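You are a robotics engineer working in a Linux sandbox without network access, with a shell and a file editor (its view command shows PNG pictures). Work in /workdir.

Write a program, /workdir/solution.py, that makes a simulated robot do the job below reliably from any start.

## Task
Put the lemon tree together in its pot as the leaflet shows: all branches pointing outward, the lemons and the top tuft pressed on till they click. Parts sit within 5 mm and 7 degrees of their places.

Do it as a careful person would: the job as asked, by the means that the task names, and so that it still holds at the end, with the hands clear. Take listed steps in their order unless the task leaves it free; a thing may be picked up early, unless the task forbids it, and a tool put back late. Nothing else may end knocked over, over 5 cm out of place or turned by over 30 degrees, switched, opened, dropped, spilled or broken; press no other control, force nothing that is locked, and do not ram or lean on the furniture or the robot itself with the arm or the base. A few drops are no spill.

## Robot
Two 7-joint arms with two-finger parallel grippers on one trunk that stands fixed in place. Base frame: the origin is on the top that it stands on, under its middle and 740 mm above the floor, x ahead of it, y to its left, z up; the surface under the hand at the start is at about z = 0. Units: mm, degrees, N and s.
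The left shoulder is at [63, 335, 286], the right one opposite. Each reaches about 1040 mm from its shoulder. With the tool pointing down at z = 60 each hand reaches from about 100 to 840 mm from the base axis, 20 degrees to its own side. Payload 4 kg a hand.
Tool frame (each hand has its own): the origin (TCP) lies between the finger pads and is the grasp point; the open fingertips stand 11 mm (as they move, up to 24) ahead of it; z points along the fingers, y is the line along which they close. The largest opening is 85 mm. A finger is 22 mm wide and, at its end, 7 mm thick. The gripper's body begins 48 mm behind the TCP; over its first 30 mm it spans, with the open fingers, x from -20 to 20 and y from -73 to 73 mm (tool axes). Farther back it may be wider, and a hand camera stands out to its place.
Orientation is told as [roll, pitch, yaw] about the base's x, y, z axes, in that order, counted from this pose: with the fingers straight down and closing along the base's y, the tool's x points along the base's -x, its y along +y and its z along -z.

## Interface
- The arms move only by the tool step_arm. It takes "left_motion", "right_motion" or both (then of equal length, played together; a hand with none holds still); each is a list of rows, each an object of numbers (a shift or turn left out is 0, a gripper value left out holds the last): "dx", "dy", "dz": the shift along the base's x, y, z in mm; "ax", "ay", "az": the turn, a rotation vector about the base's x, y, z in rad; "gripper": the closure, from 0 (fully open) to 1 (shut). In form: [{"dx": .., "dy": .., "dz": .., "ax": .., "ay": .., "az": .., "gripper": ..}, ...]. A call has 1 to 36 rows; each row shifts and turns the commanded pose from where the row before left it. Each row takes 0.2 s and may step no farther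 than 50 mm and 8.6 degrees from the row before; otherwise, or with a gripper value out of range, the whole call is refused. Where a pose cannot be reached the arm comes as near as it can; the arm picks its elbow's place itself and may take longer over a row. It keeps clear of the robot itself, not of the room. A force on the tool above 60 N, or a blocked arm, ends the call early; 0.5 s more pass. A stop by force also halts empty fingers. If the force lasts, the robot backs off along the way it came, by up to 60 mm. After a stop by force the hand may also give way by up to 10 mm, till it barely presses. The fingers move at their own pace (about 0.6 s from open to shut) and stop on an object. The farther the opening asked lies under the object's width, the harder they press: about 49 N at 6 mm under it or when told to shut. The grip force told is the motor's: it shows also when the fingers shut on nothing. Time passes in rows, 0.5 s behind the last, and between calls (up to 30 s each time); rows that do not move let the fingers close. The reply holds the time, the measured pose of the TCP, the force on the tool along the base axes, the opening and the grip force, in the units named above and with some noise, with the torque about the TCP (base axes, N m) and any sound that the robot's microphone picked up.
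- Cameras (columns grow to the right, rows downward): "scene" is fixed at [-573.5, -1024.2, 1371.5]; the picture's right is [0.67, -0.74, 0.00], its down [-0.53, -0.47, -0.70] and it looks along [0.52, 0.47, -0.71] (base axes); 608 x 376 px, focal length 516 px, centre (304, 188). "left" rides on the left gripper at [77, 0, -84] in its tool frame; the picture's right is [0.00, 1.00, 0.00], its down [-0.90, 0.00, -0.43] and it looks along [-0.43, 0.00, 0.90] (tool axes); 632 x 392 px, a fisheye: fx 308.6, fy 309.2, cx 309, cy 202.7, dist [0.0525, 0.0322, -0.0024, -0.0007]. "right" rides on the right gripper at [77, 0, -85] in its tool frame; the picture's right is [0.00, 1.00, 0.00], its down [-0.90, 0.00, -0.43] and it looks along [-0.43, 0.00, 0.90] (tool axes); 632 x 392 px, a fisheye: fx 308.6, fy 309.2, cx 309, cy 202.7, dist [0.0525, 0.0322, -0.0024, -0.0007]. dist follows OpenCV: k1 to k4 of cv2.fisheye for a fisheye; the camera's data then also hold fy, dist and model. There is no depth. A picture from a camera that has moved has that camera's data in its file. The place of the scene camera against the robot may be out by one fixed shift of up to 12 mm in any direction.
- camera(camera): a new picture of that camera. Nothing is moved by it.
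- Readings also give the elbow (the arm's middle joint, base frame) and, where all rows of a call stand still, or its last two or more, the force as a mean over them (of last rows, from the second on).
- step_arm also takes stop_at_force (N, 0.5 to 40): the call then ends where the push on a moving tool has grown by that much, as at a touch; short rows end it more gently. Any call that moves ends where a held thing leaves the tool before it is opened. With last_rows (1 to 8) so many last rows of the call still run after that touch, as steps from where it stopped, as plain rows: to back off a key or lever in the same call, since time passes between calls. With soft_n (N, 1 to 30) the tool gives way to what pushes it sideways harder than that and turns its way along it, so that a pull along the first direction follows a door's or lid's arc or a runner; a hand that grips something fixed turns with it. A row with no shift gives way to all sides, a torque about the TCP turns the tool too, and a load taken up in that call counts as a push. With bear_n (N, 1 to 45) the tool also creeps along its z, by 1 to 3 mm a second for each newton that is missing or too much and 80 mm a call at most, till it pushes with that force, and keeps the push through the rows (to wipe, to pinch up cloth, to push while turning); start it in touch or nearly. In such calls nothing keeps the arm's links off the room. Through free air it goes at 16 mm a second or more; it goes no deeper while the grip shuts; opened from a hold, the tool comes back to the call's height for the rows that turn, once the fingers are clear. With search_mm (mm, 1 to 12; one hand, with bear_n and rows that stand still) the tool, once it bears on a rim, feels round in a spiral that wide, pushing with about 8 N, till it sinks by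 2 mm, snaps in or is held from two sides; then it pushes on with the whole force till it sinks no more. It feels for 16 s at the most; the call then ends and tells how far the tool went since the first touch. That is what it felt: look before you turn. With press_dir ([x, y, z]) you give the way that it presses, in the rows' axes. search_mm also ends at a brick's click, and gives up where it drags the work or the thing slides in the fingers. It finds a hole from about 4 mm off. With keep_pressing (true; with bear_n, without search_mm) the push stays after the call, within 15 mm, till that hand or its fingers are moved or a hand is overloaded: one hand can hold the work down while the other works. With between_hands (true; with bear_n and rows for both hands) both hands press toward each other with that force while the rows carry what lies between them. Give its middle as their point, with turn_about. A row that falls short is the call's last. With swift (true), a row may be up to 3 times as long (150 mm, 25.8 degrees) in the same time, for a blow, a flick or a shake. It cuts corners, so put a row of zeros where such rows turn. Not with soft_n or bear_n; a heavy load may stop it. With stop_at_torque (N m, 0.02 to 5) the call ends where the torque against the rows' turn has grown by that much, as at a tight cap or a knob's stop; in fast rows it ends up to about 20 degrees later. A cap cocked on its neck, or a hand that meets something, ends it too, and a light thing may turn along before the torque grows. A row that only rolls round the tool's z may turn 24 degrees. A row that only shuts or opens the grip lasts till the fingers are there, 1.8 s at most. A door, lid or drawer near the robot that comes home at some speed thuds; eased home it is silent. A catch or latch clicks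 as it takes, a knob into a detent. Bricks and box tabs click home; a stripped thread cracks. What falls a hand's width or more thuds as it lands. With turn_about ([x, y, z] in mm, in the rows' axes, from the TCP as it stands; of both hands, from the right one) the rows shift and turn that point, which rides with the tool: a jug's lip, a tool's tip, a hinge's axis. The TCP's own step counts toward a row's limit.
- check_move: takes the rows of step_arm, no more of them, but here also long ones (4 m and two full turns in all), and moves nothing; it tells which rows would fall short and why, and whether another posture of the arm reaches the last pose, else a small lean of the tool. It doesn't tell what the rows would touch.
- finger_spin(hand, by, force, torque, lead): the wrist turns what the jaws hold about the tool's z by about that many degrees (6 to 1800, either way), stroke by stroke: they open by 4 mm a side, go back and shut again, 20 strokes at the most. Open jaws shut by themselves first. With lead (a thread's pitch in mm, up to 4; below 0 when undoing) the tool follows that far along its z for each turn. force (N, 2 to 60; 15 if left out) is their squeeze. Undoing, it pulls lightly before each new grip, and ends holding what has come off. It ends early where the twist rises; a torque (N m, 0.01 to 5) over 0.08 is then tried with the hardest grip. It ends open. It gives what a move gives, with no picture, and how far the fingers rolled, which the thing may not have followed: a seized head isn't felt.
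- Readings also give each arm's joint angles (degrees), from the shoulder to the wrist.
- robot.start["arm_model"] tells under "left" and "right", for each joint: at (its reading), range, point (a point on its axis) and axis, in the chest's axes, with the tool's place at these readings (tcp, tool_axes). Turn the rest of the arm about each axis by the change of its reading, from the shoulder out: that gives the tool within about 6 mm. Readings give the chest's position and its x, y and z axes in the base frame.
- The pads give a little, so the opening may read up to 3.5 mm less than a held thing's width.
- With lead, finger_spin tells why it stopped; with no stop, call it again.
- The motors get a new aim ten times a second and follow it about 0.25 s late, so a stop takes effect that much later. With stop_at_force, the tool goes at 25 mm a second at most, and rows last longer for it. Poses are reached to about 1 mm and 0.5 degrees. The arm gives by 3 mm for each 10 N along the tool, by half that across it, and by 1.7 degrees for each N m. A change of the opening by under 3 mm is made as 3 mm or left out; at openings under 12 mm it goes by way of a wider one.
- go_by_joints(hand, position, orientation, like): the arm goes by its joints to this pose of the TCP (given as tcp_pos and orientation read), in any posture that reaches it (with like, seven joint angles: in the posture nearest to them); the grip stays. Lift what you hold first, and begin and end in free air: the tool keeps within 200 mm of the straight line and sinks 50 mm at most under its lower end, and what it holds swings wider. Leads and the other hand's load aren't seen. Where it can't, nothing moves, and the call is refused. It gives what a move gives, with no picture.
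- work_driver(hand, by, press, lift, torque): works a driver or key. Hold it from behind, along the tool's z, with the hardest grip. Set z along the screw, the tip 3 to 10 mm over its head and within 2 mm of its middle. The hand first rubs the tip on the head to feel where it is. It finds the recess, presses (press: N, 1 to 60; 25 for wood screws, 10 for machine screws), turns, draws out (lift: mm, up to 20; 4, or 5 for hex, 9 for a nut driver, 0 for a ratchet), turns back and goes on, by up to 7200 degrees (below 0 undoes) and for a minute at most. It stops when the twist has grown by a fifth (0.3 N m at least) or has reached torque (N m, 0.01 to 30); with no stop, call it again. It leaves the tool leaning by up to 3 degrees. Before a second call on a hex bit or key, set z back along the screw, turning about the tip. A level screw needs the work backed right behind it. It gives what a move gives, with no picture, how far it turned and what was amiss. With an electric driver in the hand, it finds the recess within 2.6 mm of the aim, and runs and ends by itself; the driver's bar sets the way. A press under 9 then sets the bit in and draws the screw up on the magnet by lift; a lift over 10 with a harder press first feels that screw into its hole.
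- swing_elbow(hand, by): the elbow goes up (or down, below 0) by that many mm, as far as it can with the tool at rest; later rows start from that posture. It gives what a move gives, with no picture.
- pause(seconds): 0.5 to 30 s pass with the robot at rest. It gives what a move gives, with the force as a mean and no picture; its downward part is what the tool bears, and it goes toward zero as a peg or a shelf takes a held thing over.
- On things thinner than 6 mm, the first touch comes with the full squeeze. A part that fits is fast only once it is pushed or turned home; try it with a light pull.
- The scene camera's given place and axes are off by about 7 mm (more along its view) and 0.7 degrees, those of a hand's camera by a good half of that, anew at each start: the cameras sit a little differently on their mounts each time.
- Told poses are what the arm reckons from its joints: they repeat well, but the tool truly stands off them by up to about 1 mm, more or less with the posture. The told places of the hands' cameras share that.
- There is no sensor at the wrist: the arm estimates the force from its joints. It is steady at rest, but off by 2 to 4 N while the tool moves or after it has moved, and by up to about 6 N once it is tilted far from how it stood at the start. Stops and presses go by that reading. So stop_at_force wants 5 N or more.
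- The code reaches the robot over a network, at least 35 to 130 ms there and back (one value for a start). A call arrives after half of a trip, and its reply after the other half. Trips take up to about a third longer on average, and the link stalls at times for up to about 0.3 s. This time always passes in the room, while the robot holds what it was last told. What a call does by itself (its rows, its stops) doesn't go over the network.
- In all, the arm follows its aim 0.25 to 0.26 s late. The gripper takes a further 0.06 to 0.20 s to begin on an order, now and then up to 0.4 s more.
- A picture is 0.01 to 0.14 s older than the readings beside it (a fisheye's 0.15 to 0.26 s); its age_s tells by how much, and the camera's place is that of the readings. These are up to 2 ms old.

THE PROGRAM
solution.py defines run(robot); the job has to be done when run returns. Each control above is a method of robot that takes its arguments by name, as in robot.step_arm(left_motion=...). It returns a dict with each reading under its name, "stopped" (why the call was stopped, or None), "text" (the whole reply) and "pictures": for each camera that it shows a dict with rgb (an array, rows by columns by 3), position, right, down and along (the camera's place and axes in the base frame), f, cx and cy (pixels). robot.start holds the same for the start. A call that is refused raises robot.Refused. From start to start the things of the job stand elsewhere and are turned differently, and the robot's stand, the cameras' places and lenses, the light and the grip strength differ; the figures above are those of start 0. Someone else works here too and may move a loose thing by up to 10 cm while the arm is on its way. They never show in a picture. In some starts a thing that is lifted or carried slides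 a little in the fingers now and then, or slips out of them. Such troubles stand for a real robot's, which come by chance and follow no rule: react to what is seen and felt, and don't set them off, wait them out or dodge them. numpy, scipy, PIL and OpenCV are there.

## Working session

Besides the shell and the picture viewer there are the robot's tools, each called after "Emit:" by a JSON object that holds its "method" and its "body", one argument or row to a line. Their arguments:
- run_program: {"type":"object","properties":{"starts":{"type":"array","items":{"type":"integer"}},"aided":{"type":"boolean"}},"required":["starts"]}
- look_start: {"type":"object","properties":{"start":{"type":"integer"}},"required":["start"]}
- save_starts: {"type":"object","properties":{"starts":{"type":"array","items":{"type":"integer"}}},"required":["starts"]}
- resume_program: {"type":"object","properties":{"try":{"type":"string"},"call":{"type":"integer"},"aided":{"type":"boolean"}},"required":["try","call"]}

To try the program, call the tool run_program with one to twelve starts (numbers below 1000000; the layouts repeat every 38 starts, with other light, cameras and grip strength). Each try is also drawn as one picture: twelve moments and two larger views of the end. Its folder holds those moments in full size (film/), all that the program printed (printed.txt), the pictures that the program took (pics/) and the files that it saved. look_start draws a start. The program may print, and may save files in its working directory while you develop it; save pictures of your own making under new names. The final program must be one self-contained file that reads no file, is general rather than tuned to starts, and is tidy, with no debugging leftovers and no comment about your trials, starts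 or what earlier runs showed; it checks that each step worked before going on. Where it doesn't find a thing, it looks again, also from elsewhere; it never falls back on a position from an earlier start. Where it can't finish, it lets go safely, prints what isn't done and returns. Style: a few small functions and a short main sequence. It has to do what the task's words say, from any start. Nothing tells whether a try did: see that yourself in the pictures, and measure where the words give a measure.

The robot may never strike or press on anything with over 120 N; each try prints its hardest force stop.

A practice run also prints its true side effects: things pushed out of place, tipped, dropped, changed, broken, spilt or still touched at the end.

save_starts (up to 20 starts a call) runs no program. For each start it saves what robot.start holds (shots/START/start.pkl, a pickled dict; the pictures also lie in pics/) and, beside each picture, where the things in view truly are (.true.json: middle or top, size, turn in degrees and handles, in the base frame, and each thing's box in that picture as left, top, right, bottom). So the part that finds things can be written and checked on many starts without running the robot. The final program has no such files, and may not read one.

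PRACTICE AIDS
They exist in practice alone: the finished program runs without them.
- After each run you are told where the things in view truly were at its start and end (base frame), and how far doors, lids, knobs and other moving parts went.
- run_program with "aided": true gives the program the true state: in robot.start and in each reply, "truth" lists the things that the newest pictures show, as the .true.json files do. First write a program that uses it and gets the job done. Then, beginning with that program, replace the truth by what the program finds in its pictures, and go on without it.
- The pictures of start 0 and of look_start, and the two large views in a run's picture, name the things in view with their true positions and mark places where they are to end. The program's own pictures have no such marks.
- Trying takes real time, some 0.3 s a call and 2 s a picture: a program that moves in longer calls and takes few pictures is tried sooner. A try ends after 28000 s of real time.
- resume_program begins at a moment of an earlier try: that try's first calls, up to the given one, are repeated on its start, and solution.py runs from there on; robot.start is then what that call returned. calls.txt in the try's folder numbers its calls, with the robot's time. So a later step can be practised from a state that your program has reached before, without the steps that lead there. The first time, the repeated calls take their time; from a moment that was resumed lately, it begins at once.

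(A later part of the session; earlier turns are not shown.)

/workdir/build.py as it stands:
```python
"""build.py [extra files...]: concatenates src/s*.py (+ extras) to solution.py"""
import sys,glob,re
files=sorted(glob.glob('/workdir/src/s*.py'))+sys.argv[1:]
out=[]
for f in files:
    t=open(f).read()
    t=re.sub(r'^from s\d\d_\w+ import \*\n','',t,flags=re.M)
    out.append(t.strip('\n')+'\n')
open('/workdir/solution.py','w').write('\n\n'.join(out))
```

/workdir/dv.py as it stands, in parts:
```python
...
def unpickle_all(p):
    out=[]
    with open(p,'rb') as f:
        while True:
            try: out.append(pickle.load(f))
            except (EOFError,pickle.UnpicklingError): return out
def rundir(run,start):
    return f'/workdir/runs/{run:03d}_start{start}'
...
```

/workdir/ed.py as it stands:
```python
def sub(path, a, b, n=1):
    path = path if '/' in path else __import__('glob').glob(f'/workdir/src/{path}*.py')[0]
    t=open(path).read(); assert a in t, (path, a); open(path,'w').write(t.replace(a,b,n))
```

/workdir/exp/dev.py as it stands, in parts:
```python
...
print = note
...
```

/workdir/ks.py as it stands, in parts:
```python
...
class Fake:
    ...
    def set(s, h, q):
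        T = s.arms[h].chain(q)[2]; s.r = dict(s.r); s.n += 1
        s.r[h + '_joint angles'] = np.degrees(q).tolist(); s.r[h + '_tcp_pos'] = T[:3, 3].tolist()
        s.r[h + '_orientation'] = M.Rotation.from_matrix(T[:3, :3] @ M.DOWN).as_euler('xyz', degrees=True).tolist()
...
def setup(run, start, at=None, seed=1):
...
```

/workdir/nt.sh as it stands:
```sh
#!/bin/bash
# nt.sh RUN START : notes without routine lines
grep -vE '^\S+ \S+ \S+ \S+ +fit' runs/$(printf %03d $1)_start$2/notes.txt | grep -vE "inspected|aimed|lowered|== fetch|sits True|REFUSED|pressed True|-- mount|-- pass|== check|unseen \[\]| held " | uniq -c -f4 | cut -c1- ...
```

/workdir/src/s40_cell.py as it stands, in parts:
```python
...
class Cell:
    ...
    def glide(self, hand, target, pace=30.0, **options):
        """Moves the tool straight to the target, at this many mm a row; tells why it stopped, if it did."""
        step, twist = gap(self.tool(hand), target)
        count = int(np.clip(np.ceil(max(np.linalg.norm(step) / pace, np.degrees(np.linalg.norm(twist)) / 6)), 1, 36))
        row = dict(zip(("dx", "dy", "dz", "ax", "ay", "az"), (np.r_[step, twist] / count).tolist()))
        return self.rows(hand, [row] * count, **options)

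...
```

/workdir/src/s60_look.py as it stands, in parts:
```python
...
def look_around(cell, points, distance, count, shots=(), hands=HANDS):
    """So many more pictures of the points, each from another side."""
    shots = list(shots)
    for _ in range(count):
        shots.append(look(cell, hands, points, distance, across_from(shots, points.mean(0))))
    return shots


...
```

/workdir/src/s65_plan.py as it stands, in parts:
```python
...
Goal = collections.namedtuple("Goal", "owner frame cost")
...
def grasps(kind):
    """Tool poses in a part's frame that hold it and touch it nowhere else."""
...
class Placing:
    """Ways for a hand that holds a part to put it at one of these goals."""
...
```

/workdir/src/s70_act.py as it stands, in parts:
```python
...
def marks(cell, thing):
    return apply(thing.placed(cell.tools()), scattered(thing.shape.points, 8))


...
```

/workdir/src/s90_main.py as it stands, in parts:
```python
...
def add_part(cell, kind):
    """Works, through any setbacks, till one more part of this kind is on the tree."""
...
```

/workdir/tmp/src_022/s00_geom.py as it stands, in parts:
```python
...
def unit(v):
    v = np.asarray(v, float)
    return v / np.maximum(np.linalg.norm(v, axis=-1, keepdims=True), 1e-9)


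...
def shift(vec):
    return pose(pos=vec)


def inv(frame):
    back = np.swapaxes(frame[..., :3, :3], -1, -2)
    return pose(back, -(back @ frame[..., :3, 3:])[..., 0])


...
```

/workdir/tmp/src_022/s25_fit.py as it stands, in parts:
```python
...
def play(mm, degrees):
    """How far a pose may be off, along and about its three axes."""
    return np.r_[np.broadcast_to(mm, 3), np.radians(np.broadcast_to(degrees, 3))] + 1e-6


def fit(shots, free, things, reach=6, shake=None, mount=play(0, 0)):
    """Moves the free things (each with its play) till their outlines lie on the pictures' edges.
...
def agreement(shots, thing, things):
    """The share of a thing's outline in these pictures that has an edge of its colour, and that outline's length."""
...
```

View /workdir/runs/028_start37/film.png

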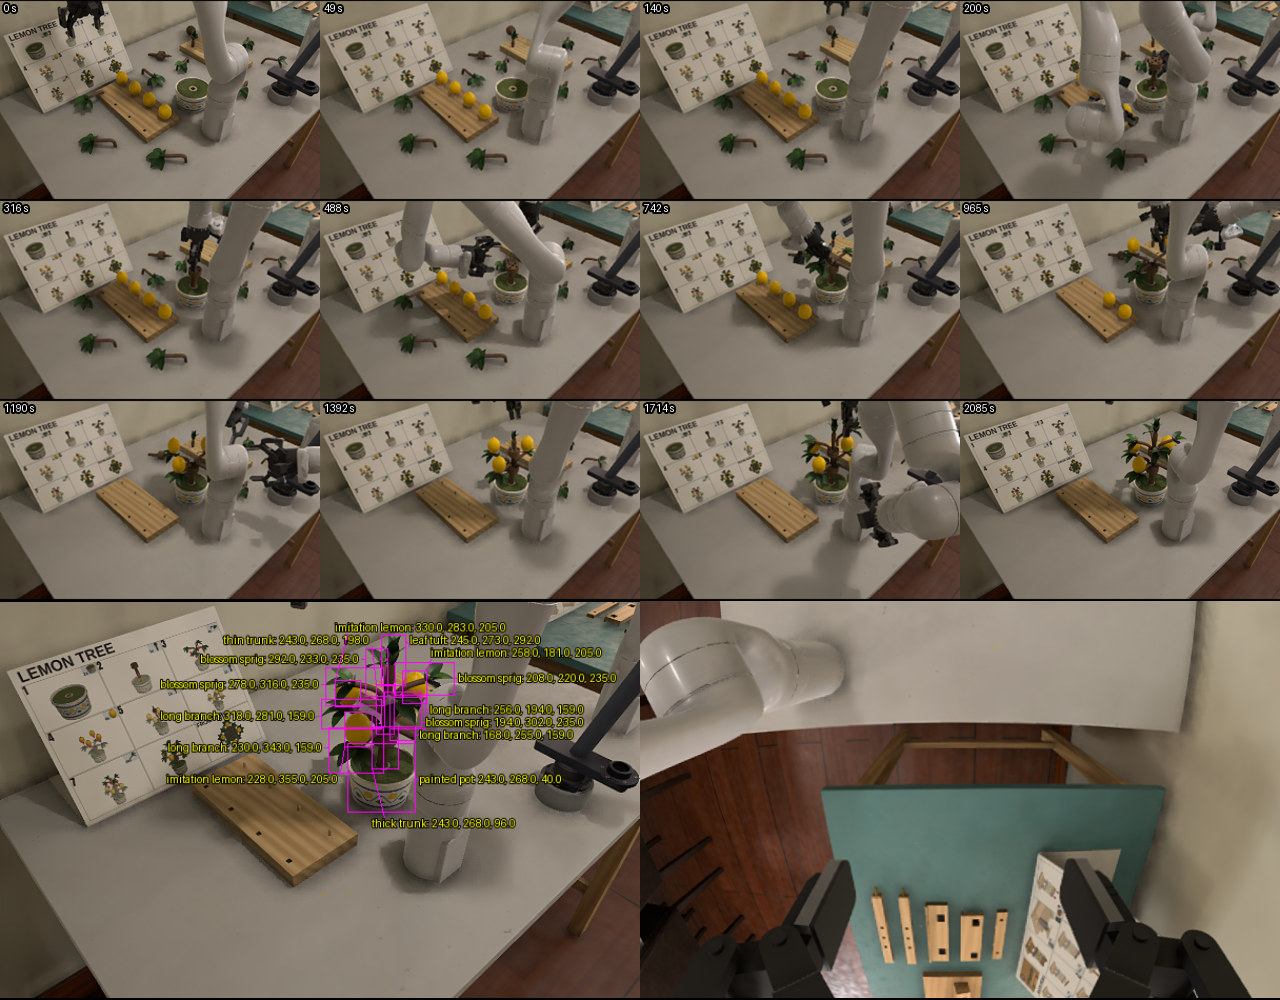

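```bash
cd /workdir && export OMP_NUM_THREADS=1 OPENBLAS_NUM_THREADS=1; cat t34.py; python3 t34.py 28 37 132 150; echo; python3 t34.py 28 37 172 186; echo; python3 t34.py 28 37 212 232; echo; python3 t34.py 28 75 138 152
```

```text
from rs import *
np.set_printoptions(precision=1,suppress=True,linewidth=170)
run,start,a,b=map(int,sys.argv[1:5])
log=unpickle_all(rundir(run,start)+'/log.pkl')
for n in range(a,b+1):
    name,kw,r=log[n]
    if isinstance(r,str): print(n,name,'REFUSED'); continue
    if name=='camera': print(n,'camera',kw); continue
    if name=='pause': continue
    h=kw.get('hand') or ('left' if 'left_motion' in kw else 'right')
    k={x:(np.round(v,0) if x!='hand' else v) for x,v in kw.items() if 'motion' not in x and x!='orientation'}
    if name=='step_arm': m=kw[h+'_motion']; k['rows']=(len(m),{x:round(v*len(m),2) for x,v in m[0].items() if abs(v)>1e-3})
    print(n,name,h,k,'->',r[h+'_tcp_pos'],r[h+'_joint angles'] if name!='step_arm' else '','F',r[h+'_contact_force'],r[h+'_grip_width'],(r['stopped'] or '')[:40],r.get('heard') or '')
133 camera {'camera': 'right'}
134 step_arm right {'rows': (1, {'gripper': 0.25})} -> [221.2, 226.5, 131.5]  F [0.3, 0.2, -1.8] 63.2  
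135 go_by_joints right {'hand': 'right', 'position': array([395., 182., 223.]), 'like': array([  43.,   47.,    4.,  128., -144.,   81.,    6.])} -> [395.3, 181.8, 223.7] [41.5, 46.6, 2.7, 127.9, -143.3, 79.7, 7.1] F [1.3, 0.7, -1.9] 63.2  
136 go_by_joints right {'hand': 'right', 'position': array([192., 255., 268.]), 'like': array([ 56.,  47.,  15.,  88., -83.,  88., -24.])} -> [191.7, 254.3, 267.5] [54.6, 46.5, 11.8, 88.2, -81.8, 86.2, -23.6] F [2.2, 1.4, -0.5] 63.2  
137 go_by_joints right {'hand': 'right', 'position': array([210., 212., 228.]), 'like': array([ 63.,  47.,  20.,  68., -53.,  92., -39.])} -> [209.9, 211.7, 227.4] [62.1, 46.7, 18.0, 67.9, -51.7, 91.1, -39.2] F [-0.5, 0.1, -1.0] 63.2  
138 go_by_joints right {'hand': 'right', 'position': array([319., 191., 254.]), 'like': array([ 70.,  47.,  25.,  48., -23.,  96., -54.])} -> [318.8, 190.3, 253.9] [69.8, 46.7, 25.0, 48.1, -22.5, 95.6, -54.1] F [-0.2, -0.2, -1.8] 63.2  
139 go_by_joints right {'hand': 'right', 'position': array([212., 290., 209.]), 'like': array([ 82.,  52.,  18.,  44., -14.,  86., -48.])} -> [213.5, 290.0, 210.0] [82.6, 52.1, 19.5, 43.5, -14.8, 87.1, -47.3] F [-0.1, 0.2, -1.6] 63.2  
141 camera {'camera': 'right'}
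142 step_arm right {'stop_at_force': np.int64(10), 'rows': (7, {'dx': -1.54, 'dy': -0.75, 'dz': -30.63, 'ax': 0.03, 'az': 0.01})} -> [211.0, 289.0, 178.2]  F [0.1, 0.5, 0.6] 63.2  
143 step_arm right {'stop_at_force': np.int64(10), 'rows': (6, {'dx': 1.0, 'dy': 0.27, 'dz': -29.33, 'az': -0.01})} -> [212.2, 289.1, 149.4]  F [0.1, -0.1, -0.4] 63.2  
144 step_arm right {'rows': (1, {'gripper': 1.0})} -> [211.8, 289.5, 149.4]  F [0.9, -1.1, -0.4] 47.6  
145 step_arm right {'stop_at_force': np.int64(20), 'rows': (15, {'dx': 39.89, 'dy': -16.45, 'dz': 1.5, 'az': 0.28})} -> [240.5, 279.0, 156.5]  F [-13.3, 4.2, 3.7] 47.6  
146 step_arm right {'rows': (1, {'gripper': 0.25})} -> [252.9, 274.7, 149.3]  F [-1.1, 4.0, -4.6] 64.0  
147 step_arm right {'stop_at_force': np.int64(10), 'rows': (6, {'dx': -0.27, 'dy': -0.42, 'dz': 30.0})} -> [252.6, 272.1, 180.7]  F [-0.5, 0.3, -1.2] 64.0  
148 step_arm right {'rows': (4, {'dx': -0.2, 'dy': 1.84, 'dz': 38.59})} -> [252.4, 274.7, 219.2]  F [0.4, 1.3, -1.9] 64.0  
149 go_by_joints right {'hand': 'right', 'position': array([269., 247., 200.]), 'like': array([ 58.,  47.,   0.,  60., -26.,  77., -25.])} -> [268.9, 247.6, 200.8] [57.1, 47.3, -1.1, 59.4, -25.1, 76.6, -25.4] F [1.4, 0.3, -2.1] 64.0  
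150 step_arm right {'rows': (1, {})} -> [269.1, 247.6, 200.7]  F [1.4, 0.4, -1.9] 84.8  

172 step_arm right {'rows': (1, {'gripper': 0.25})} -> [286.4, -417.4, 441.5]  F [0.4, 1.1, -1.6] 64.0  
173 go_by_joints left {'hand': 'left', 'position': array([280., 419., 440.]), 'like': array([-22., -10.,  -0.,  91.,   0.,  99., -98.])} -> [280.0, 418.3, 440.2] [-22.1, -10.0, 0.3, 91.0, -0.2, 99.1, -97.6] F [-0.1, 0.0, 1.1] 85.2  
174 go_by_joints right {'hand': 'right', 'position': array([441., -85., 392.]), 'like': array([47., 18.,  8., 70., 11., 91., 24.])} -> [440.5, -84.3, 391.9] [45.8, 18.4, 6.5, 70.1, 11.0, 91.1, 23.9] F [-0.4, -1.1, -1.6] 64.0  
175 go_by_joints right {'hand': 'right', 'position': array([222., 276., 209.]), 'like': array([ 68.,  50., -19.,  49.,  14.,  82., 129.])} -> [222.0, 275.8, 208.6] [67.1, 50.1, -21.1, 49.7, 16.4, 82.2, 128.1] F [0.9, 0.6, -0.9] 64.0  
177 camera {'camera': 'right'}
178 step_arm right {'stop_at_force': np.int64(10), 'rows': (6, {'dx': -0.13, 'dy': 0.83, 'dz': -29.67, 'ax': -0.01, 'ay': 0.01})} -> [222.8, 277.0, 179.3]  F [-0.1, -1.4, -0.5] 64.0  
179 step_arm right {'stop_at_force': np.int64(10), 'rows': (6, {'dx': -0.81, 'dy': -0.69, 'dz': -29.96})} -> [221.4, 276.7, 149.7]  F [0.3, -0.4, -0.8] 64.0  
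180 step_arm right {'rows': (1, {'gripper': 1.0})} -> [221.7, 276.9, 149.3]  F [-0.2, -0.4, -0.9] 47.6  
181 step_arm right {'stop_at_force': np.int64(20), 'rows': (9, {'dx': 22.99, 'dy': -9.63, 'dz': 1.5, 'az': 0.14})} -> [234.4, 268.6, 153.2]  F [-12.4, 1.2, 1.1] 47.6  
182 step_arm right {'rows': (1, {'gripper': 0.25})} -> [232.3, 268.6, 153.1]  F [-0.7, -0.4, -1.7] 64.0  
183 step_arm right {'stop_at_force': np.int64(10), 'rows': (7, {'dx': 0.81, 'dy': -0.07, 'dz': 29.99})} -> [246.3, 266.4, 182.0]  F [0.3, -0.6, -2.7] 64.0  
184 step_arm right {'rows': (5, {'dx': -12.51, 'dy': 2.07, 'dz': 41.08, 'ax': 0.01, 'ay': 0.03, 'az': 0.01})} -> [232.9, 268.4, 223.3]  F [-0.5, -0.6, -2.4] 64.0  
185 go_by_joints right {'hand': 'right', 'position': array([442., -91., 394.]), 'like': array([ 44.,  19.,   5.,  69.,  11.,  92., 119.])} -> [442.2, -89.2, 393.5] [44.4, 18.7, 5.4, 69.3, 11.2, 92.3, 119.6] F [-1.9, 0.1, -0.8] 64.0  
186 go_by_joints right {'hand': 'right', 'position': array([ 287., -418.,  441.]), 'like': array([ 23., -13.,  32.,  91.,   7., 100., 100.])} -> [286.9, -417.7, 441.6] [21.8, -12.4, 32.0, 90.8, 6.5, 99.8, 100.9] F [1.0, 1.2, -1.7] 64.0  

212 step_arm right {'rows': (1, {'gripper': 0.25})} -> [286.6, -418.1, 441.1]  F [-0.6, -0.1, -2.0] 64.0  
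213 go_by_joints left {'hand': 'left', 'position': array([280., 419., 440.]), 'like': array([-22., -10.,  -0.,  91.,  -0.,  99., -38.])} -> [279.8, 419.4, 440.3] [-22.3, -10.0, 0.0, 90.9, 0.0, 99.1, -37.7] F [-2.8, 0.7, 0.1] 85.2  
214 go_by_joints right {'hand': 'right', 'position': array([440., -93., 388.]), 'like': array([48., 17., 16., 72.,  3., 90., 63.])} -> [440.2, -93.2, 388.1] [46.6, 17.5, 13.7, 71.4, 3.9, 90.2, 62.2] F [-0.5, -1.0, -2.5] 64.0  
215 go_by_joints right {'hand': 'right', 'position': array([226., 267., 209.]), 'like': array([74., 47.,  0., 52.,  0., 80., 55.])} -> [225.6, 266.4, 209.0] [74.0, 47.4, -0.9, 52.1, 0.7, 80.6, 55.1] F [-0.5, -0.6, -2.9] 64.0  
217 camera {'camera': 'right'}
218 step_arm right {'stop_at_force': np.int64(10), 'rows': (7, {'dx': -0.4, 'dy': 0.9, 'dz': -30.08, 'ax': 0.01})} -> [225.6, 268.5, 178.9]  F [-0.3, -0.4, -1.5] 64.0  
220 step_arm right {'stop_at_force': np.int64(10), 'rows': (1, {'dx': 0.4, 'dy': -1.5, 'dz': 0.22, 'ax': 0.0, 'ay': 0.0})} -> [226.2, 266.6, 179.6]  F [-0.8, -0.2, -1.6] 64.0  
221 step_arm right {'stop_at_force': np.int64(10), 'rows': (7, {'dx': -0.38, 'dy': 0.53, 'dz': -30.48})} -> [225.7, 267.4, 148.3]  F [-0.7, 0.2, -2.5] 64.0  
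222 step_arm right {'rows': (1, {'gripper': 1.0})} -> [225.7, 267.4, 148.4]  F [-0.7, 0.0, -2.9] 47.6  
223 step_arm right {'stop_at_force': np.int64(20), 'rows': (9, {'dx': 25.0, 'dz': 1.5})} -> [245.3, 267.8, 149.3]  F [-7.6, 0.9, -1.4] 47.6  
224 step_arm right {'rows': (1, {'gripper': 0.25})} -> [244.2, 267.6, 148.6]  F [-0.3, 0.7, -1.2] 63.6  
225 step_arm right {'stop_at_force': np.int64(10), 'rows': (6, {'dx': 0.41, 'dy': -0.41, 'dz': 29.99})} -> [251.2, 266.2, 180.9]  F [-1.3, -0.3, -3.7] 63.6  
226 step_arm right {'rows': (4, {'dx': -6.25, 'dy': 0.65, 'dz': 37.69, 'ax': -0.01, 'ay': 0.01})} -> [243.9, 267.3, 217.8]  F [-0.5, -0.7, -4.3] 63.6  
227 go_by_joints right {'hand': 'right', 'position': array([424.,  28., 213.]), 'like': array([ 12.,  33., -18.,  92., -31.,  58.,  45.])} -> [424.3, 27.2, 213.6] [11.9, 33.1, -18.0, 92.7, -31.1, 57.7, 45.3] F [1.0, 0.1, -2.5] 63.6  
228 go_by_joints right {'hand': 'right', 'position': array([279., 213., 178.]), 'like': array([ 35.,  44., -22.,  86., -35.,  51.,  31.])} -> [279.3, 212.2, 178.1] [34.3, 43.6, -22.7, 85.9, -33.6, 50.7, 30.0] F [1.8, -0.1, -2.2] 63.6  
229 step_arm right {'rows': (1, {})} -> [279.2, 212.2, 178.1]  F [1.8, -0.1, -2.2] 85.2  
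231 camera {'camera': 'right'}
232 go_by_joints left {'hand': 'left', 'position': array([292., 299., 194.]), 'like': array([  7.,  23.,  36., 119., -28.,  79., -77.])} -> [291.8, 299.1, 193.4] [7.5, 23.2, 36.0, 118.8, -28.3, 79.4, -76.7] F [-0.7, -0.7, 4.3] 85.2  

138 go_by_joints right {'hand': 'right', 'position': array([212., 290., 208.]), 'like': array([  82.,   51.,   18.,   45.,  -14.,   85., -137.])} -> [211.5, 289.6, 208.6] [82.2, 51.0, 17.1, 45.8, -13.1, 84.8, -137.1] F [-1.7, -0.3, 0.5] 63.2  
140 camera {'camera': 'right'}
141 step_arm right {'stop_at_force': np.int64(10), 'rows': (6, {'dx': 0.55, 'dy': 0.08, 'dz': -29.93, 'ax': -0.01})} -> [212.4, 289.9, 178.2]  F [-1.8, -0.5, 0.8] 63.2  
142 step_arm right {'stop_at_force': np.int64(10), 'rows': (6, {'dx': 0.36, 'dy': -0.3, 'dz': -29.73, 'az': -0.01})} -> [213.2, 289.7, 148.1]  F [-0.5, -0.6, -0.5] 63.2  
143 step_arm right {'rows': (1, {'gripper': 1.0})} -> [213.1, 289.6, 148.5]  F [-1.3, -0.2, -1.3] 47.6  
144 step_arm right {'stop_at_force': np.int64(20), 'rows': (15, {'dx': 39.94, 'dy': -15.99, 'dz': 1.5, 'az': 0.28})} -> [245.1, 274.2, 151.0]  F [-10.3, -0.1, 1.3] 47.6  
145 step_arm right {'rows': (1, {'gripper': 0.25})} -> [243.2, 274.6, 150.2]  F [-0.6, -0.5, -0.4] 63.6  
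146 step_arm right {'stop_at_force': np.int64(10), 'rows': (6, {'dx': 0.12, 'dy': 0.43, 'dz': 30.0})} -> [254.0, 273.5, 180.2]  F [0.7, -0.7, 1.0] 63.6  
147 step_arm right {'rows': (5, {'dx': -10.58, 'dy': 1.9, 'dz': 39.99, 'ay': 0.01, 'az': 0.01})} -> [243.1, 275.6, 219.9]  F [-0.9, -1.0, -2.4] 63.6  
148 go_by_joints right {'hand': 'right', 'position': array([445., -91., 401.]), 'like': array([  50.,   19.,   23.,   68.,   -2.,   93., -130.])} -> [444.5, -90.7, 400.6] [50.5, 18.6, 22.8, 68.0, -1.5, 92.9, -129.9] F [-0.9, 0.3, 0.7] 63.6  
149 go_by_joints right {'hand': 'right', 'position': array([ 287., -418.,  442.]), 'like': array([  23.,  -13.,   32.,   91.,    7.,  100., -140.])} -> [286.7, -417.2, 441.2] [20.4, -12.3, 30.8, 91.0, 6.2, 99.6, -139.0] F [-0.8, 0.4, 1.3] 63.6  
150 go_by_joints left {'hand': 'left', 'position': array([190., 397., 171.]), 'like': array([ -69.,   37.,   12.,  128.,  -25.,   78., -108.])} -> [190.1, 396.9, 171.1] [-67.3, 36.7, 14.7, 127.8, -25.2, 79.1, -106.3] F [0.8, -0.5, -3.6] 85.2  
151 go_by_joints left {'hand': 'left', 'position': array([291., 324., 173.]), 'like': array([ -52.,   33.,  -28.,  117.,  -16.,   70., -136.])} -> [291.5, 323.4, 173.7] [-48.7, 32.3, -23.9, 116.7, -17.1, 70.9, -134.0] F [-2.6, 1.4, -2.5] 85.2  
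```

```bash
cd /workdir && export OMP_NUM_THREADS=1 OPENBLAS_NUM_THREADS=1; cat > t88.py <<'EOF'
from rs import *
import ks
M=ks.M
for run,start,n,moved in ((28,37,144,(10,-13)),(28,37,180,(4,-9)),(28,37,222,(17,1)),(28,75,143,(26,-13))):
    log=unpickle_all(rundir(run,start)+'/log.pkl'); r=log[n][2]; m=log[n+1][1]['right_motion']
    R=M.Rotation.from_euler('xyz',r['right_orientation'],degrees=True).as_matrix()@M.DOWN
    ask=np.array([m[0]['dx'],m[0]['dy']])*len(m)
    print(start,n,'closing axis',R[:2,1].round(2),'asked along/across',(ask@R[:2,1]).round(),(ask@R[:2,0]).round(),'moved',(np.array(moved)@R[:2,1]).round(),(np.array(moved)@R[:2,0]).round(), 'moment',log[n+1][2]['right_moment'])
EOF
python3 t88.py; cat src/s80_search.py
```

```text
37 144 closing axis [ 0. -1.] asked along/across 31.0 31.0 moved 16.0 4.0 moment [1.01, 0.79, -0.14]
37 180 closing axis [-1.  1.] asked along/across -20.0 -15.0 moved -10.0 1.0 moment [0.32, 0.41, -0.12]
37 222 closing axis [1. 1.] asked along/across 19.0 -16.0 moved 14.0 -10.0 moment [-0.41, 0.23, -0.35]
75 143 closing axis [-1. -0.] asked along/across -31.0 30.0 moved -19.0 22.0 moment [-0.28, 0.31, -0.14]
from s75_mount import *


# ---------------------------------------------------------------- finding what is lost

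def gone(cell, shots, thing):
    """Whether a thing is lost, or these pictures should show it and do not."""
    share, length = agreement(shots, thing, cell.things)
    return thing.lost or (share < 0.35 and length > 200)


def tree_at(cell, frames):
    """The frames of the pot and of all that sits in it, for these poses of the pot."""
    tree = {cell.all("pot")[0]: frames}
    for part in (part for kind in KIT for part in cell.seated(kind)):
        tree[part] = tree[part.seat.owner] @ part.seat.frame
    return tree


def move_tree(cell, frame):
    for thing, placed in tree_at(cell, frame).items():
        thing.frame = placed


def find_tree(cell, shots):
    """Finds the pot anew, with all that sits in it."""
    pot, tried = cell.all("pot")[0], []
    tree = tuple(tree_at(cell, pot.frame))
    others = [thing for thing in cell.things if thing not in tree]
    place = find_moss(shots, others)
    depths = [open_view(shot, others) for shot in shots]
    evidence = Evidence(shots, depths, place - (180, 180, -50), place + (180, 180, 330))
    places = place + np.stack(np.meshgrid(*2 * [np.arange(-30, 31, 3)], 0), -1).reshape(-1, 1, 3)
    for angle in range(0, 90, 9):
        frames = (shift(places) @ quarter_turns(turn(Z, angle))).reshape(-1, 4, 4)
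        scores = sum(evidence.score(thing.shape, poses) for thing, poses in tree_at(cell, frames).items())
        move_tree(cell, frames[np.argmax(scores)])
        fit(shots, {tree: play((5, 5, 0), (0, 0, 8))}, cell.things, 8)
        tried.append((sum(np.prod(agreement(shots, thing, cell.things)) for thing in tree), pot.frame))
    move_tree(cell, max(tried, key=lambda entry: entry[0])[1])
    pot.lost = False


def take_stock(cell, shots, box=None):
    """Brings what is known of the tree and the loose parts in line with these pictures."""
    for part in [part for part in cell.loose(*KIT) if gone(cell, shots, part)]:
        cell.things.remove(part)
    if any(gone(cell, shots, thing) for thing in cell.all("pot") + cell.seated("thick trunk", "branch")):
        find_tree(cell, shots)
    follow_tree(cell, shots)
    kinds = unseen_kinds(cell)
    if kinds:
        fallen_in = [Thing(kind, goal_pose(goal)) for kind in dict.fromkeys(kinds) for goal in seats(cell, kind)]
        cell.things += find_parts(shots, cell.things, kinds, cell.rng, box, fallen_in)


def stand_back(cell, hand, thing):
    """Lifts a hand straight up from where a thing was lost, as far as there is room; a laden hand is then parked."""
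    path = shift(np.outer(np.arange(10, 101, 10), Z)) @ cell.tool(hand)
    clear = np.minimum.accumulate(cell.space(hand, [thing]).gap(carry(path, cell.load(hand)))) > 3
    if clear[0] and np.linalg.norm(path[0, :3, 3] - thing.middle()) < 350:
        cell.glide(hand, path[clear][-1], 10, stop_at_force=15)
    if cell.held(hand):
        cell.park(hand)


def search_round(cell, place):
    """Looks all round a place on the table and, if the tree is near, on that too."""
    low, high = table_of(cell.things)
    middle = np.clip(place, low + 80, high - 80) * (1, 1, 0)
    top = 200 if cell.seated(*KIT) and np.linalg.norm(middle - cell.all("pot")[0].frame[:3, 3]) < 200 else 30
    points = middle + np.r_[ring(100, 6) + 30 * Z, ring(80, 3) + top * Z]
    with contextlib.suppress(NoWay):
        shots = look_around(cell, points, 290, 4, hands=cell.free_hands())
        take_stock(cell, shots, (middle - (170, 170, 0), middle + (170, 170, top + 105)))


def search_table(cell):
    """Looks all over the table again, from other sides than before, and for what is still missing on the tree."""
    shots = overview(cell, cell.all("leaflet")[0], 0.35)
    if any(gone(cell, shots, rack) for rack in cell.all("rack")):
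        cell.things = [thing for thing in cell.things if thing.kind != "rack"]
        cell.things += find_racks(shots, cell.things)
    take_stock(cell, shots)
    if unseen_kinds(cell):
        search_round(cell, cell.all("pot")[0].middle())


def search_for(cell, thing):
    """Looks for a lost thing where it was and, if that does not do, everywhere."""
    for hand in HANDS:
        with contextlib.suppress(NoWay):
            stand_back(cell, hand, thing)
    search_round(cell, thing.middle())
    if unseen_kinds(cell) or any(thing.lost for thing in cell.things):
        search_table(cell)
```

```bash
cd /workdir && export OMP_NUM_THREADS=1 OPENBLAS_NUM_THREADS=1; sed -n 80,120p exp/dev.py; PYTHONPATH=. python3 - <<'EOF'
from ed import sub
sub('s85', '''def slide_pot(cell):
    """Takes hold of the trunk and slides the pot by it, away from the robot."""''', '''class Sliding(Placing):
    """Ways to slide a standing part; the pads have to face the way that it goes, or it may tip between them."""

    def __init__(self, cell, part, move):
        super().__init__(cell, part, [Goal(None, move @ part.frame, 0)], 2.5)
        self.way = unit((inv(part.frame) @ move @ part.frame)[:3, 3])

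    def costs(self, hand, frames):
        return super().costs(hand, frames) + np.where(abs(frames[:, None, :3, 1] @ self.way) > 0.95, 0, np.inf)


def slide_pot(cell):
    """Takes hold of the trunk and slides the pot by it, away from the robot; it then has to be found anew."""''')
sub('s85', "Placing(cell, trunk, [Goal(None, move @ trunk.frame, 0)], 2.5), 2.5)", "Sliding(cell, trunk, move), 2.5)")
sub('s85', "    stop = cell.glide(pick.hand, shift(1.5 * Z)", "    cell.glide(pick.hand, shift(1.5 * Z)")
sub('s85', '''    shots = look_around(cell, marks(cell, trunk), 175, 2)
    fit(shots, {tree: play((3, 3, 0), (0, 0, 2))}, cell.things, 8)
    tree[0].lost = bool(stop) or agreement(shots, trunk, cell.things)[0] < 0.5
''', '')
EOF
tail -28 src/s85_room.py; python3 - <<'EOF'
from dv import *
for s in (37,75):
    print(s,[(x['n'],round(x['t']),x['kind']) for x in unpickle_all(rundir(28,s)+'/states.pkl')[:6]])
EOF
```

```text
    with open(p.replace('states', 'log'), 'rb') as f: first = pickle.load(f)[2]
    now = robot.start; robot.start = first; cell = Cell(robot); cell.reading = now
    pickle.dump(('first', {}, first), open('first.pkl', 'wb'))
    cell.things = [Thing(r['kind'], r['frame']) for r in s['rows']]
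    for t, r in zip(cell.things, s['rows']):
        t.__dict__.update(r, shape=t.shape, seat=r['seat'] and Goal(cell.things[r['seat'][0]], r['seat'][1], 0))
    cell.mounts, cell.whites, cell.corner, cell.tried = s['mounts'], s['whites'], s['corner'], s['tried']
    todo = [kind for kind, count in KIT.items() for _ in range(count - len(cell.seated(kind)))]
    try:
        for kind in todo[:DEV.get('parts', 99)]: add_part(cell, kind)
        if len(todo) <= DEV.get('parts', 99): check_tree(cell)
    except Setback as e: note('Stopping', e)
    finish(cell)
    def __init__(self, cell, part, move):
        super().__init__(cell, part, [Goal(None, move @ part.frame, 0)], 2.5)
        self.way = unit((inv(part.frame) @ move @ part.frame)[:3, 3])

    def costs(self, hand, frames):
        return super().costs(hand, frames) + np.where(abs(frames[:, None, :3, 1] @ self.way) > 0.95, 0, np.inf)


def slide_pot(cell):
    """Takes hold of the trunk and slides the pot by it, away from the robot; it then has to be found anew."""
    tree, trunk = tuple(tree_at(cell, cell.all("pot")[0].frame)), cell.seated("thick trunk")[0]
    for frame in itertools.islice(pot_moves(cell, tree), 8):
        move = frame @ inv(tree[0].frame)
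        pick = best_pick(cell, trunk, Sliding(cell, trunk, move), 2.5)
        if pick:
            break
    else:
        raise Setback("the tree has no room beside the robot")
    cell.tried.append((pick.hand, trunk.frame @ pick.grasp))
    cell.grip(pick.hand, pick.width + OPENING)
    cell.travel(pick.hand, pick.postures)
    follow_tree(cell, [take(cell, pick.hand)])
    close_on(cell, pick)
    tree[0].lost = True
    cell.glide(pick.hand, shift(1.5 * Z) @ move @ cell.tool(pick.hand), 3, stop_at_force=20)
    cell.let_go(pick.hand)
    move_tree(cell, frame)
    withdraw(cell, pick.hand, trunk, pick.width)
37 [(78, 111, 'thick trunk'), (99, 169, 'thick trunk'), (234, 425, 'branch'), (254, 474, 'branch'), (284, 514, 'branch'), (301, 543, 'branch')]
75 [(77, 107, 'thick trunk'), (96, 170, 'thick trunk'), (174, 306, 'branch'), (195, 360, 'branch'), (226, 399, 'branch'), (244, 430, 'branch')]
```

```bash
cd /workdir && export OMP_NUM_THREADS=1 OPENBLAS_NUM_THREADS=1; cat > t89.py <<'EOF'
import ks, numpy as np, itertools, time, sys
M=ks.M; ks.VERBOSE=1
g=M.grasps('thick trunk'); up=g.frames[:,2,2]<-0.9
print('rolls', {w:sorted(set(np.round(np.degrees(np.arctan2(g.frames[up&(g.widths==w),1,1],g.frames[up&(g.widths==w),0,1]))).astype(int).tolist())) for w in np.unique(g.widths[up])})
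for run,start,at in ((24,37,None),(24,37,(205,310,35)),(24,37,(200,260,60)),(24,37,(200,200,0)),(24,31,(200,240,10)),(13,12,(200,-200,45))):
    cell=ks.setup(run,start,None if at is None else np.array(at)); M.add_part(cell,'thick trunk'); t=time.process_time()
    try: M.slide_pot(cell); T=cell.tool
    except M.TROUBLES as e: print('FAIL',e)
    print(at,'cpu',round(time.process_time()-t))
EOF
timeout 570 python3 t89.py
```

```text
rolls {np.float64(47.5): [-165, -150, -135, -120, -105, -90, -75, -60, -45, -30, -15, 0, 15, 30, 45, 60, 75, 90, 105, 120, 135, 150, 165, 180]}
[t=83 c=11] slid 43.0 16.0 to [252. 273.] room 25.0
None cpu 2
[t=74 c=21] slid 43.0 24.0 to [248. 310.] room 15.0
(205, 310, 35) cpu 2
[t=74 c=30] slid 43.0 16.0 to [243. 260.] room 22.0
(200, 260, 60) cpu 2
[t=24 c=103] Trying again: no clear way for the right arm.
[t=70 c=109] slid 43.0 16.0 to [216. 160.] room 53.0
(200, 200, 0) cpu 2
[t=85 c=119] slid 43.0 24.0 to [240. 224.] room 35.0
(200, 240, 10) cpu 2
[t=91 c=129] slid 43.0 16.0 to [ 230. -170.] room 55.0
(200, -200, 45) cpu 2
```

```bash
cd /workdir && echo "DEV['parts'] = 2" > exp/two.py && python3 build.py exp/devlog.py exp/dev.py exp/two.py && tail -3 solution.py; sed -n 97,102p runs/028_start37/calls.txt | cut -c1-150
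```

```text
DEV['parts'] = 2
97 168.1 s step_arm
98 169.1 s pause
99 169.2 s camera
100 172.8 s go_by_joints
101 177.1 s go_by_joints
102 181.4 s go_by_joints
```

Emit:
{"method": "resume_program", "body": {
  "try": "028_start37",
  "call": 99,
  "aided": true
}}

```text
start 37: the program ran to its end; ended at 169 s after 0 calls; force stops 0; side effects: lt lower is still touched; picture: runs/029_start37/film.png
truly, at the start (base frame, mm): painted pot middle [212.0, 289.0, 40.0], turned -96.0 degrees; thick trunk middle [559.0, -83.0, 31.0], turned 61.0 degrees; thin trunk middle [530.0, 177.0, 20.0], turned -72.0 degrees; long branch middle [77.0, 546.0, 20.0], turned 43.0 degrees; blossom sprig middle [118.0, 90.0, 20.0], turned 109.0 degrees; long branch middle [274.0, 677.0, 20.0], turned 42.0 degrees; blossom sprig middle [398.0, 148.0, 20.0], turned 112.0 degrees; long branch middle [423.0, 312.0, 20.0], turned -176.0 degrees; blossom sprig middle [319.0, -225.0, 20.0], turned 125.0 degrees; long branch middle [459.0, 593.0, 37.0], turned 90.0 degrees; blossom sprig middle [137.0, -177.0, 20.0], turned -152.0 degrees; imitation lemon middle [201.0, 440.0, 61.0], turned -90.0 degrees; imitation lemon middle [287.0, 440.0, 61.0], turned -90.0 degrees; imitation lemon middle [373.0, 440.0, 61.0], turned -90.0 degrees; imitation lemon middle [459.0, 440.0, 61.0], turned -90.0 degrees; leaf tuft middle [471.0, 19.0, 72.0], turned -90.0 degrees
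truly, at the end (base frame, mm): painted pot middle [212.0, 289.0, 40.0], turned -96.0 degrees; thick trunk middle [559.0, -83.0, 86.0], turned 60.0 degrees; thin trunk middle [530.0, 177.0, 20.0], turned -72.0 degrees; long branch middle [77.0, 546.0, 20.0], turned 43.0 degrees; blossom sprig middle [118.0, 90.0, 20.0], turned 109.0 degrees; long branch middle [274.0, 677.0, 20.0], turned 42.0 degrees; blossom sprig middle [398.0, 148.0, 20.0], turned 112.0 degrees; long branch middle [423.0, 312.0, 20.0], turned -176.0 degrees; blossom sprig middle [319.0, -225.0, 20.0], turned 125.0 degrees; long branch middle [459.0, 593.0, 37.0], turned 90.0 degrees; blossom sprig middle [137.0, -177.0, 20.0], turned -152.0 degrees; imitation lemon middle [201.0, 440.0, 61.0], turned -90.0 degrees; imitation lemon middle [287.0, 440.0, 61.0], turned -90.0 degrees; imitation lemon middle [373.0, 440.0, 61.0], turned -90.0 degrees; imitation lemon middle [459.0, 440.0, 61.0], turned -90.0 degrees; leaf tuft middle [471.0, 19.0, 72.0], turned -90.0 degrees
crashed
```

Emit:
{"method": "resume_program", "body": {
  "try": "028_start75",
  "call": 96,
  "aided": true
}}

```text
start 75: the program ran to its end; ended at 170 s after 0 calls; force stops 0; side effects: lt lower is still touched; picture: runs/030_start75/film.png
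truly, at the start (base frame, mm): painted pot middle [212.0, 289.0, 40.0], turned -96.0 degrees; thick trunk middle [559.0, -83.0, 31.0], turned 61.0 degrees; thin trunk middle [530.0, 177.0, 20.0], turned -72.0 degrees; long branch middle [77.0, 546.0, 20.0], turned 43.0 degrees; blossom sprig middle [118.0, 90.0, 20.0], turned 108.0 degrees; long branch middle [274.0, 676.0, 20.0], turned 42.0 degrees; blossom sprig middle [398.0, 147.0, 20.0], turned 112.0 degrees; long branch middle [423.0, 312.0, 20.0], turned -176.0 degrees; blossom sprig middle [319.0, -225.0, 20.0], turned 125.0 degrees; long branch middle [459.0, 593.0, 37.0], turned 90.0 degrees; blossom sprig middle [137.0, -177.0, 20.0], turned -152.0 degrees; imitation lemon middle [201.0, 440.0, 61.0], turned -90.0 degrees; imitation lemon middle [287.0, 440.0, 61.0], turned -90.0 degrees; imitation lemon middle [373.0, 440.0, 61.0], turned -90.0 degrees; imitation lemon middle [459.0, 440.0, 61.0], turned -90.0 degrees; leaf tuft middle [471.0, 19.0, 72.0], turned -90.0 degrees
truly, at the end (base frame, mm): painted pot middle [212.0, 289.0, 40.0], turned -96.0 degrees; thick trunk middle [559.0, -83.0, 86.0], turned 61.0 degrees; thin trunk middle [530.0, 177.0, 20.0], turned -72.0 degrees; long branch middle [77.0, 546.0, 20.0], turned 43.0 degrees; blossom sprig middle [118.0, 90.0, 20.0], turned 108.0 degrees; long branch middle [274.0, 676.0, 20.0], turned 42.0 degrees; blossom sprig middle [398.0, 147.0, 20.0], turned 112.0 degrees; long branch middle [423.0, 312.0, 20.0], turned -176.0 degrees; blossom sprig middle [319.0, -225.0, 20.0], turned 125.0 degrees; long branch middle [459.0, 593.0, 37.0], turned 90.0 degrees; blossom sprig middle [137.0, -177.0, 20.0], turned -152.0 degrees; imitation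 lemon middle [201.0, 440.0, 61.0], turned -90.0 degrees; imitation lemon middle [287.0, 440.0, 61.0], turned -90.0 degrees; imitation lemon middle [373.0, 440.0, 61.0], turned -90.0 degrees; imitation lemon middle [459.0, 440.0, 61.0], turned -90.0 degrees; leaf tuft middle [471.0, 19.0, 72.0], turned -90.0 degrees
crashed
```

```bash
cd /workdir && cat runs/029_start37/notes.txt | tail -20; ls runs/029_start37 runs/028_start37; python3 - <<'EOF'
from dv import *
for s in (37,75):
    print(s,[(x['n'],x['t'],x['kind']) for x in unpickle_all(rundir(28,s)+'/states.pkl')[:3]])
print(unpickle_all(rundir(29,37)+'/log.pkl')[0][2]['t'])
EOF
```

```text
[0 t=0 r=1 c=1] Traceback (most recent call last):
  File "solution.py", line 2516, in run
    if robot.start['t'] > 5: _resume(robot)
                             ~~~~~~~^^^^^^^
  File "solution.py", line 2534, in _resume
    cell.things = [Thing(r['kind'], r['frame']) for r in s['rows']]
                                                         ~^^^^^^^^
TypeError: 'NoneType' object is not subscriptable

runs/028_start37:
calls.txt
film
film.png
fits.pkl
log.pkl
notes.txt
pics
printed.txt
shots.pkl
solution.py
states.pkl

runs/029_start37:
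calls.txt
film
film.png
first.pkl
log.pkl
notes.txt
pics
printed.txt
solution.py
37 [(78, 110.7, 'thick trunk'), (99, 169.1, 'thick trunk'), (234, 424.8, 'branch')]
75 [(77, 106.9, 'thick trunk'), (96, 170.3, 'thick trunk'), (174, 305.9, 'branch')]Traceback (most recent call last):
  File "<stdin>", line 4, in <module>
IndexError: list index out of range
```

Emit:
{"method": "resume_program", "body": {
  "try": "028_start37",
  "call": 98,
  "aided": true
}}

```text
start 37: the program ran to its end; ended at 398 s after 120 calls; force stops 0; side effects: none; picture: runs/031_start37/film.png
truly, at the start (base frame, mm): painted pot middle [212.0, 289.0, 40.0], turned -96.0 degrees; thick trunk middle [559.0, -83.0, 31.0], turned 61.0 degrees; thin trunk middle [530.0, 177.0, 20.0], turned -72.0 degrees; long branch middle [77.0, 546.0, 20.0], turned 43.0 degrees; blossom sprig middle [118.0, 90.0, 20.0], turned 109.0 degrees; long branch middle [274.0, 677.0, 20.0], turned 42.0 degrees; blossom sprig middle [398.0, 148.0, 20.0], turned 112.0 degrees; long branch middle [423.0, 312.0, 20.0], turned -176.0 degrees; blossom sprig middle [319.0, -225.0, 20.0], turned 125.0 degrees; long branch middle [459.0, 593.0, 37.0], turned 90.0 degrees; blossom sprig middle [137.0, -177.0, 20.0], turned -152.0 degrees; imitation lemon middle [201.0, 440.0, 61.0], turned -90.0 degrees; imitation lemon middle [287.0, 440.0, 61.0], turned -90.0 degrees; imitation lemon middle [373.0, 440.0, 61.0], turned -90.0 degrees; imitation lemon middle [459.0, 440.0, 61.0], turned -90.0 degrees; leaf tuft middle [471.0, 19.0, 72.0], turned -90.0 degrees
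truly, at the end (base frame, mm): painted pot middle [242.0, 273.0, 40.0], turned -80.0 degrees; thick trunk middle [242.0, 273.0, 96.0], turned -170.0 degrees; thin trunk middle [530.0, 177.0, 20.0], turned -72.0 degrees; long branch middle [77.0, 546.0, 20.0], turned 43.0 degrees; blossom sprig middle [118.0, 90.0, 20.0], turned 109.0 degrees; long branch middle [274.0, 677.0, 20.0], turned 42.0 degrees; blossom sprig middle [398.0, 148.0, 20.0], turned 112.0 degrees; long branch middle [255.0, 197.0, 158.0], turned -80.0 degrees; blossom sprig middle [319.0, -225.0, 20.0], turned 125.0 degrees; long branch middle [459.0, 593.0, 37.0], turned 90.0 degrees; blossom sprig middle [137.0, -177.0, 20.0], turned -152.0 degrees; imitation lemon middle [201.0, 440.0, 61.0], turned -90.0 degrees; imitation lemon middle [287.0, 440.0, 61.0], turned -90.0 degrees; imitation lemon middle [373.0, 440.0, 61.0], turned -90.0 degrees; imitation lemon middle [459.0, 440.0, 61.0], turned -90.0 degrees; leaf tuft middle [471.0, 19.0, 72.0], turned -90.0 degrees
[120 t=398 r=234 c=48] Not done: 3 x branch not on, 4 x lemon not on, 1 x thin trunk not on, 1 x tuft not on, 4 x sprig not on.
```

Emit:
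{"method": "resume_program", "body": {
  "try": "028_start75",
  "call": 95,
  "aided": true
}}

```text
start 75: the program ran to its end; ended at 439 s after 131 calls; force stops 0; side effects: none; picture: runs/032_start75/film.png
truly, at the start (base frame, mm): painted pot middle [212.0, 289.0, 40.0], turned -96.0 degrees; thick trunk middle [559.0, -83.0, 31.0], turned 61.0 degrees; thin trunk middle [530.0, 177.0, 20.0], turned -72.0 degrees; long branch middle [77.0, 546.0, 20.0], turned 43.0 degrees; blossom sprig middle [118.0, 90.0, 20.0], turned 108.0 degrees; long branch middle [274.0, 676.0, 20.0], turned 42.0 degrees; blossom sprig middle [398.0, 147.0, 20.0], turned 112.0 degrees; long branch middle [423.0, 312.0, 20.0], turned -176.0 degrees; blossom sprig middle [319.0, -225.0, 20.0], turned 125.0 degrees; long branch middle [459.0, 593.0, 37.0], turned 90.0 degrees; blossom sprig middle [137.0, -177.0, 20.0], turned -152.0 degrees; imitation lemon middle [201.0, 440.0, 61.0], turned -90.0 degrees; imitation lemon middle [287.0, 440.0, 61.0], turned -90.0 degrees; imitation lemon middle [373.0, 440.0, 61.0], turned -90.0 degrees; imitation lemon middle [459.0, 440.0, 61.0], turned -90.0 degrees; leaf tuft middle [471.0, 19.0, 72.0], turned -90.0 degrees
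truly, at the end (base frame, mm): painted pot middle [238.0, 275.0, 40.0], turned -80.0 degrees; thick trunk middle [238.0, 275.0, 96.0], turned -170.0 degrees; thin trunk middle [530.0, 177.0, 20.0], turned -72.0 degrees; long branch middle [77.0, 546.0, 20.0], turned 43.0 degrees; blossom sprig middle [118.0, 90.0, 20.0], turned 108.0 degrees; long branch middle [274.0, 676.0, 20.0], turned 42.0 degrees; blossom sprig middle [398.0, 147.0, 20.0], turned 112.0 degrees; long branch middle [162.0, 262.0, 158.0], turned -170.0 degrees; blossom sprig middle [319.0, -225.0, 20.0], turned 125.0 degrees; long branch middle [459.0, 593.0, 37.0], turned 90.0 degrees; blossom sprig middle [137.0, -177.0, 20.0], turned -152.0 degrees; imitation lemon middle [201.0, 440.0, 61.0], turned -90.0 degrees; imitation lemon middle [287.0, 440.0, 61.0], turned -90.0 degrees; imitation lemon middle [373.0, 440.0, 61.0], turned -90.0 degrees; imitation lemon middle [459.0, 440.0, 61.0], turned -90.0 degrees; leaf tuft middle [471.0, 19.0, 72.0], turned -90.0 degrees
[131 t=439 r=288 c=60] Not done: 3 x branch not on, 4 x lemon not on, 1 x thin trunk not on, 1 x tuft not on, 4 x sprig not on.
```

```bash
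cd /workdir && export OMP_NUM_THREADS=1 OPENBLAS_NUM_THREADS=1; ./nt.sh 31 37; ./nt.sh 32 75; python3 t34.py 31 37 30 70 | grep -A3 -B1 "int64(20)" | cut -c1-200;  python3 t34.py 32 75 30 80 | grep -A3 -B1 "int64(20)" | cut -c1-200
```

```text
      1 [48 t=261 r=98 c=16] -- search near pot [251. 273.  47.]
      1 [63 t=288 r=126 c=24]  tree at [242. 273.   0.]
      1 [120 t=398 r=234 c=48] Not done: 3 x branch not on, 4 x lemon not on, 1 x thin trunk not on, 1 x tuft not on, 4 x sprig not on.
      1 [53 t=276 r=120 c=18] -- search near pot [252. 274.  46.]
      1 [73 t=314 r=153 c=27]  tree at [238. 275.   0.]
      1 [131 t=439 r=288 c=60] Not done: 3 x branch not on, 4 x lemon not on, 1 x thin trunk not on, 1 x tuft not on, 4 x sprig not on.
44 step_arm right {'rows': (1, {'gripper': 1.0})} -> [212.7, 289.3, 149.1]  F [0.9, -0.3, -0.2] 47.6  
45 step_arm right {'stop_at_force': np.int64(20), 'rows': (15, {'dx': 39.81, 'dy': -16.05, 'dz': 1.5, 'az': 0.28})} -> [245.3, 274.2, 150.1]  F [-9.0, 0.2, 1.2] 47.6  
46 step_arm right {'rows': (1, {'gripper': 0.25})} -> [243.2, 273.9, 149.6]  F [0.3, 0.7, -1.9] 63.6  
47 step_arm right {'stop_at_force': np.int64(10), 'rows': (6, {'dx': -0.08, 'dy': -0.31, 'dz': 30.0})} -> [253.1, 272.6, 180.7]  F [-0.2, -0.1, -1.3] 63.6  
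48 step_arm right {'rows': (5, {'dx': -10.05, 'dy': 0.73, 'dz': 38.9, 'az': 0.01})} -> [242.6, 273.1, 219.3]  F [0.3, 0.6, -1.6] 63.6  
49 step_arm right {'rows': (1, {'gripper': 1.0})} -> [213.1, 289.3, 149.5]  F [-0.9, 0.6, 0.1] 47.6  
50 step_arm right {'stop_at_force': np.int64(20), 'rows': (15, {'dx': 40.05, 'dy': -16.14, 'dz': 1.5, 'az': 0.28})} -> [243.5, 274.2, 151.8]  F [-11.3, -1.2, 3.1] 47.6  
51 step_arm right {'rows': (1, {'gripper': 0.25})} -> [241.5, 274.1, 151.4]  F [-0.9, 0.5, 0.8] 63.6  
52 step_arm right {'stop_at_force': np.int64(10), 'rows': (6, {'dx': 0.56, 'dy': -0.49, 'dz': 29.99})} -> [254.5, 272.3, 181.1]  F [-0.9, 0.0, -0.5] 63.6  
53 step_arm right {'rows': (5, {'dx': -11.98, 'dy': 0.9, 'dz': 40.28, 'ay': 0.02, 'az': 0.01})} -> [241.8, 272.9, 221.8]  F [0.5, -0.6, 0.4] 63.6  
```

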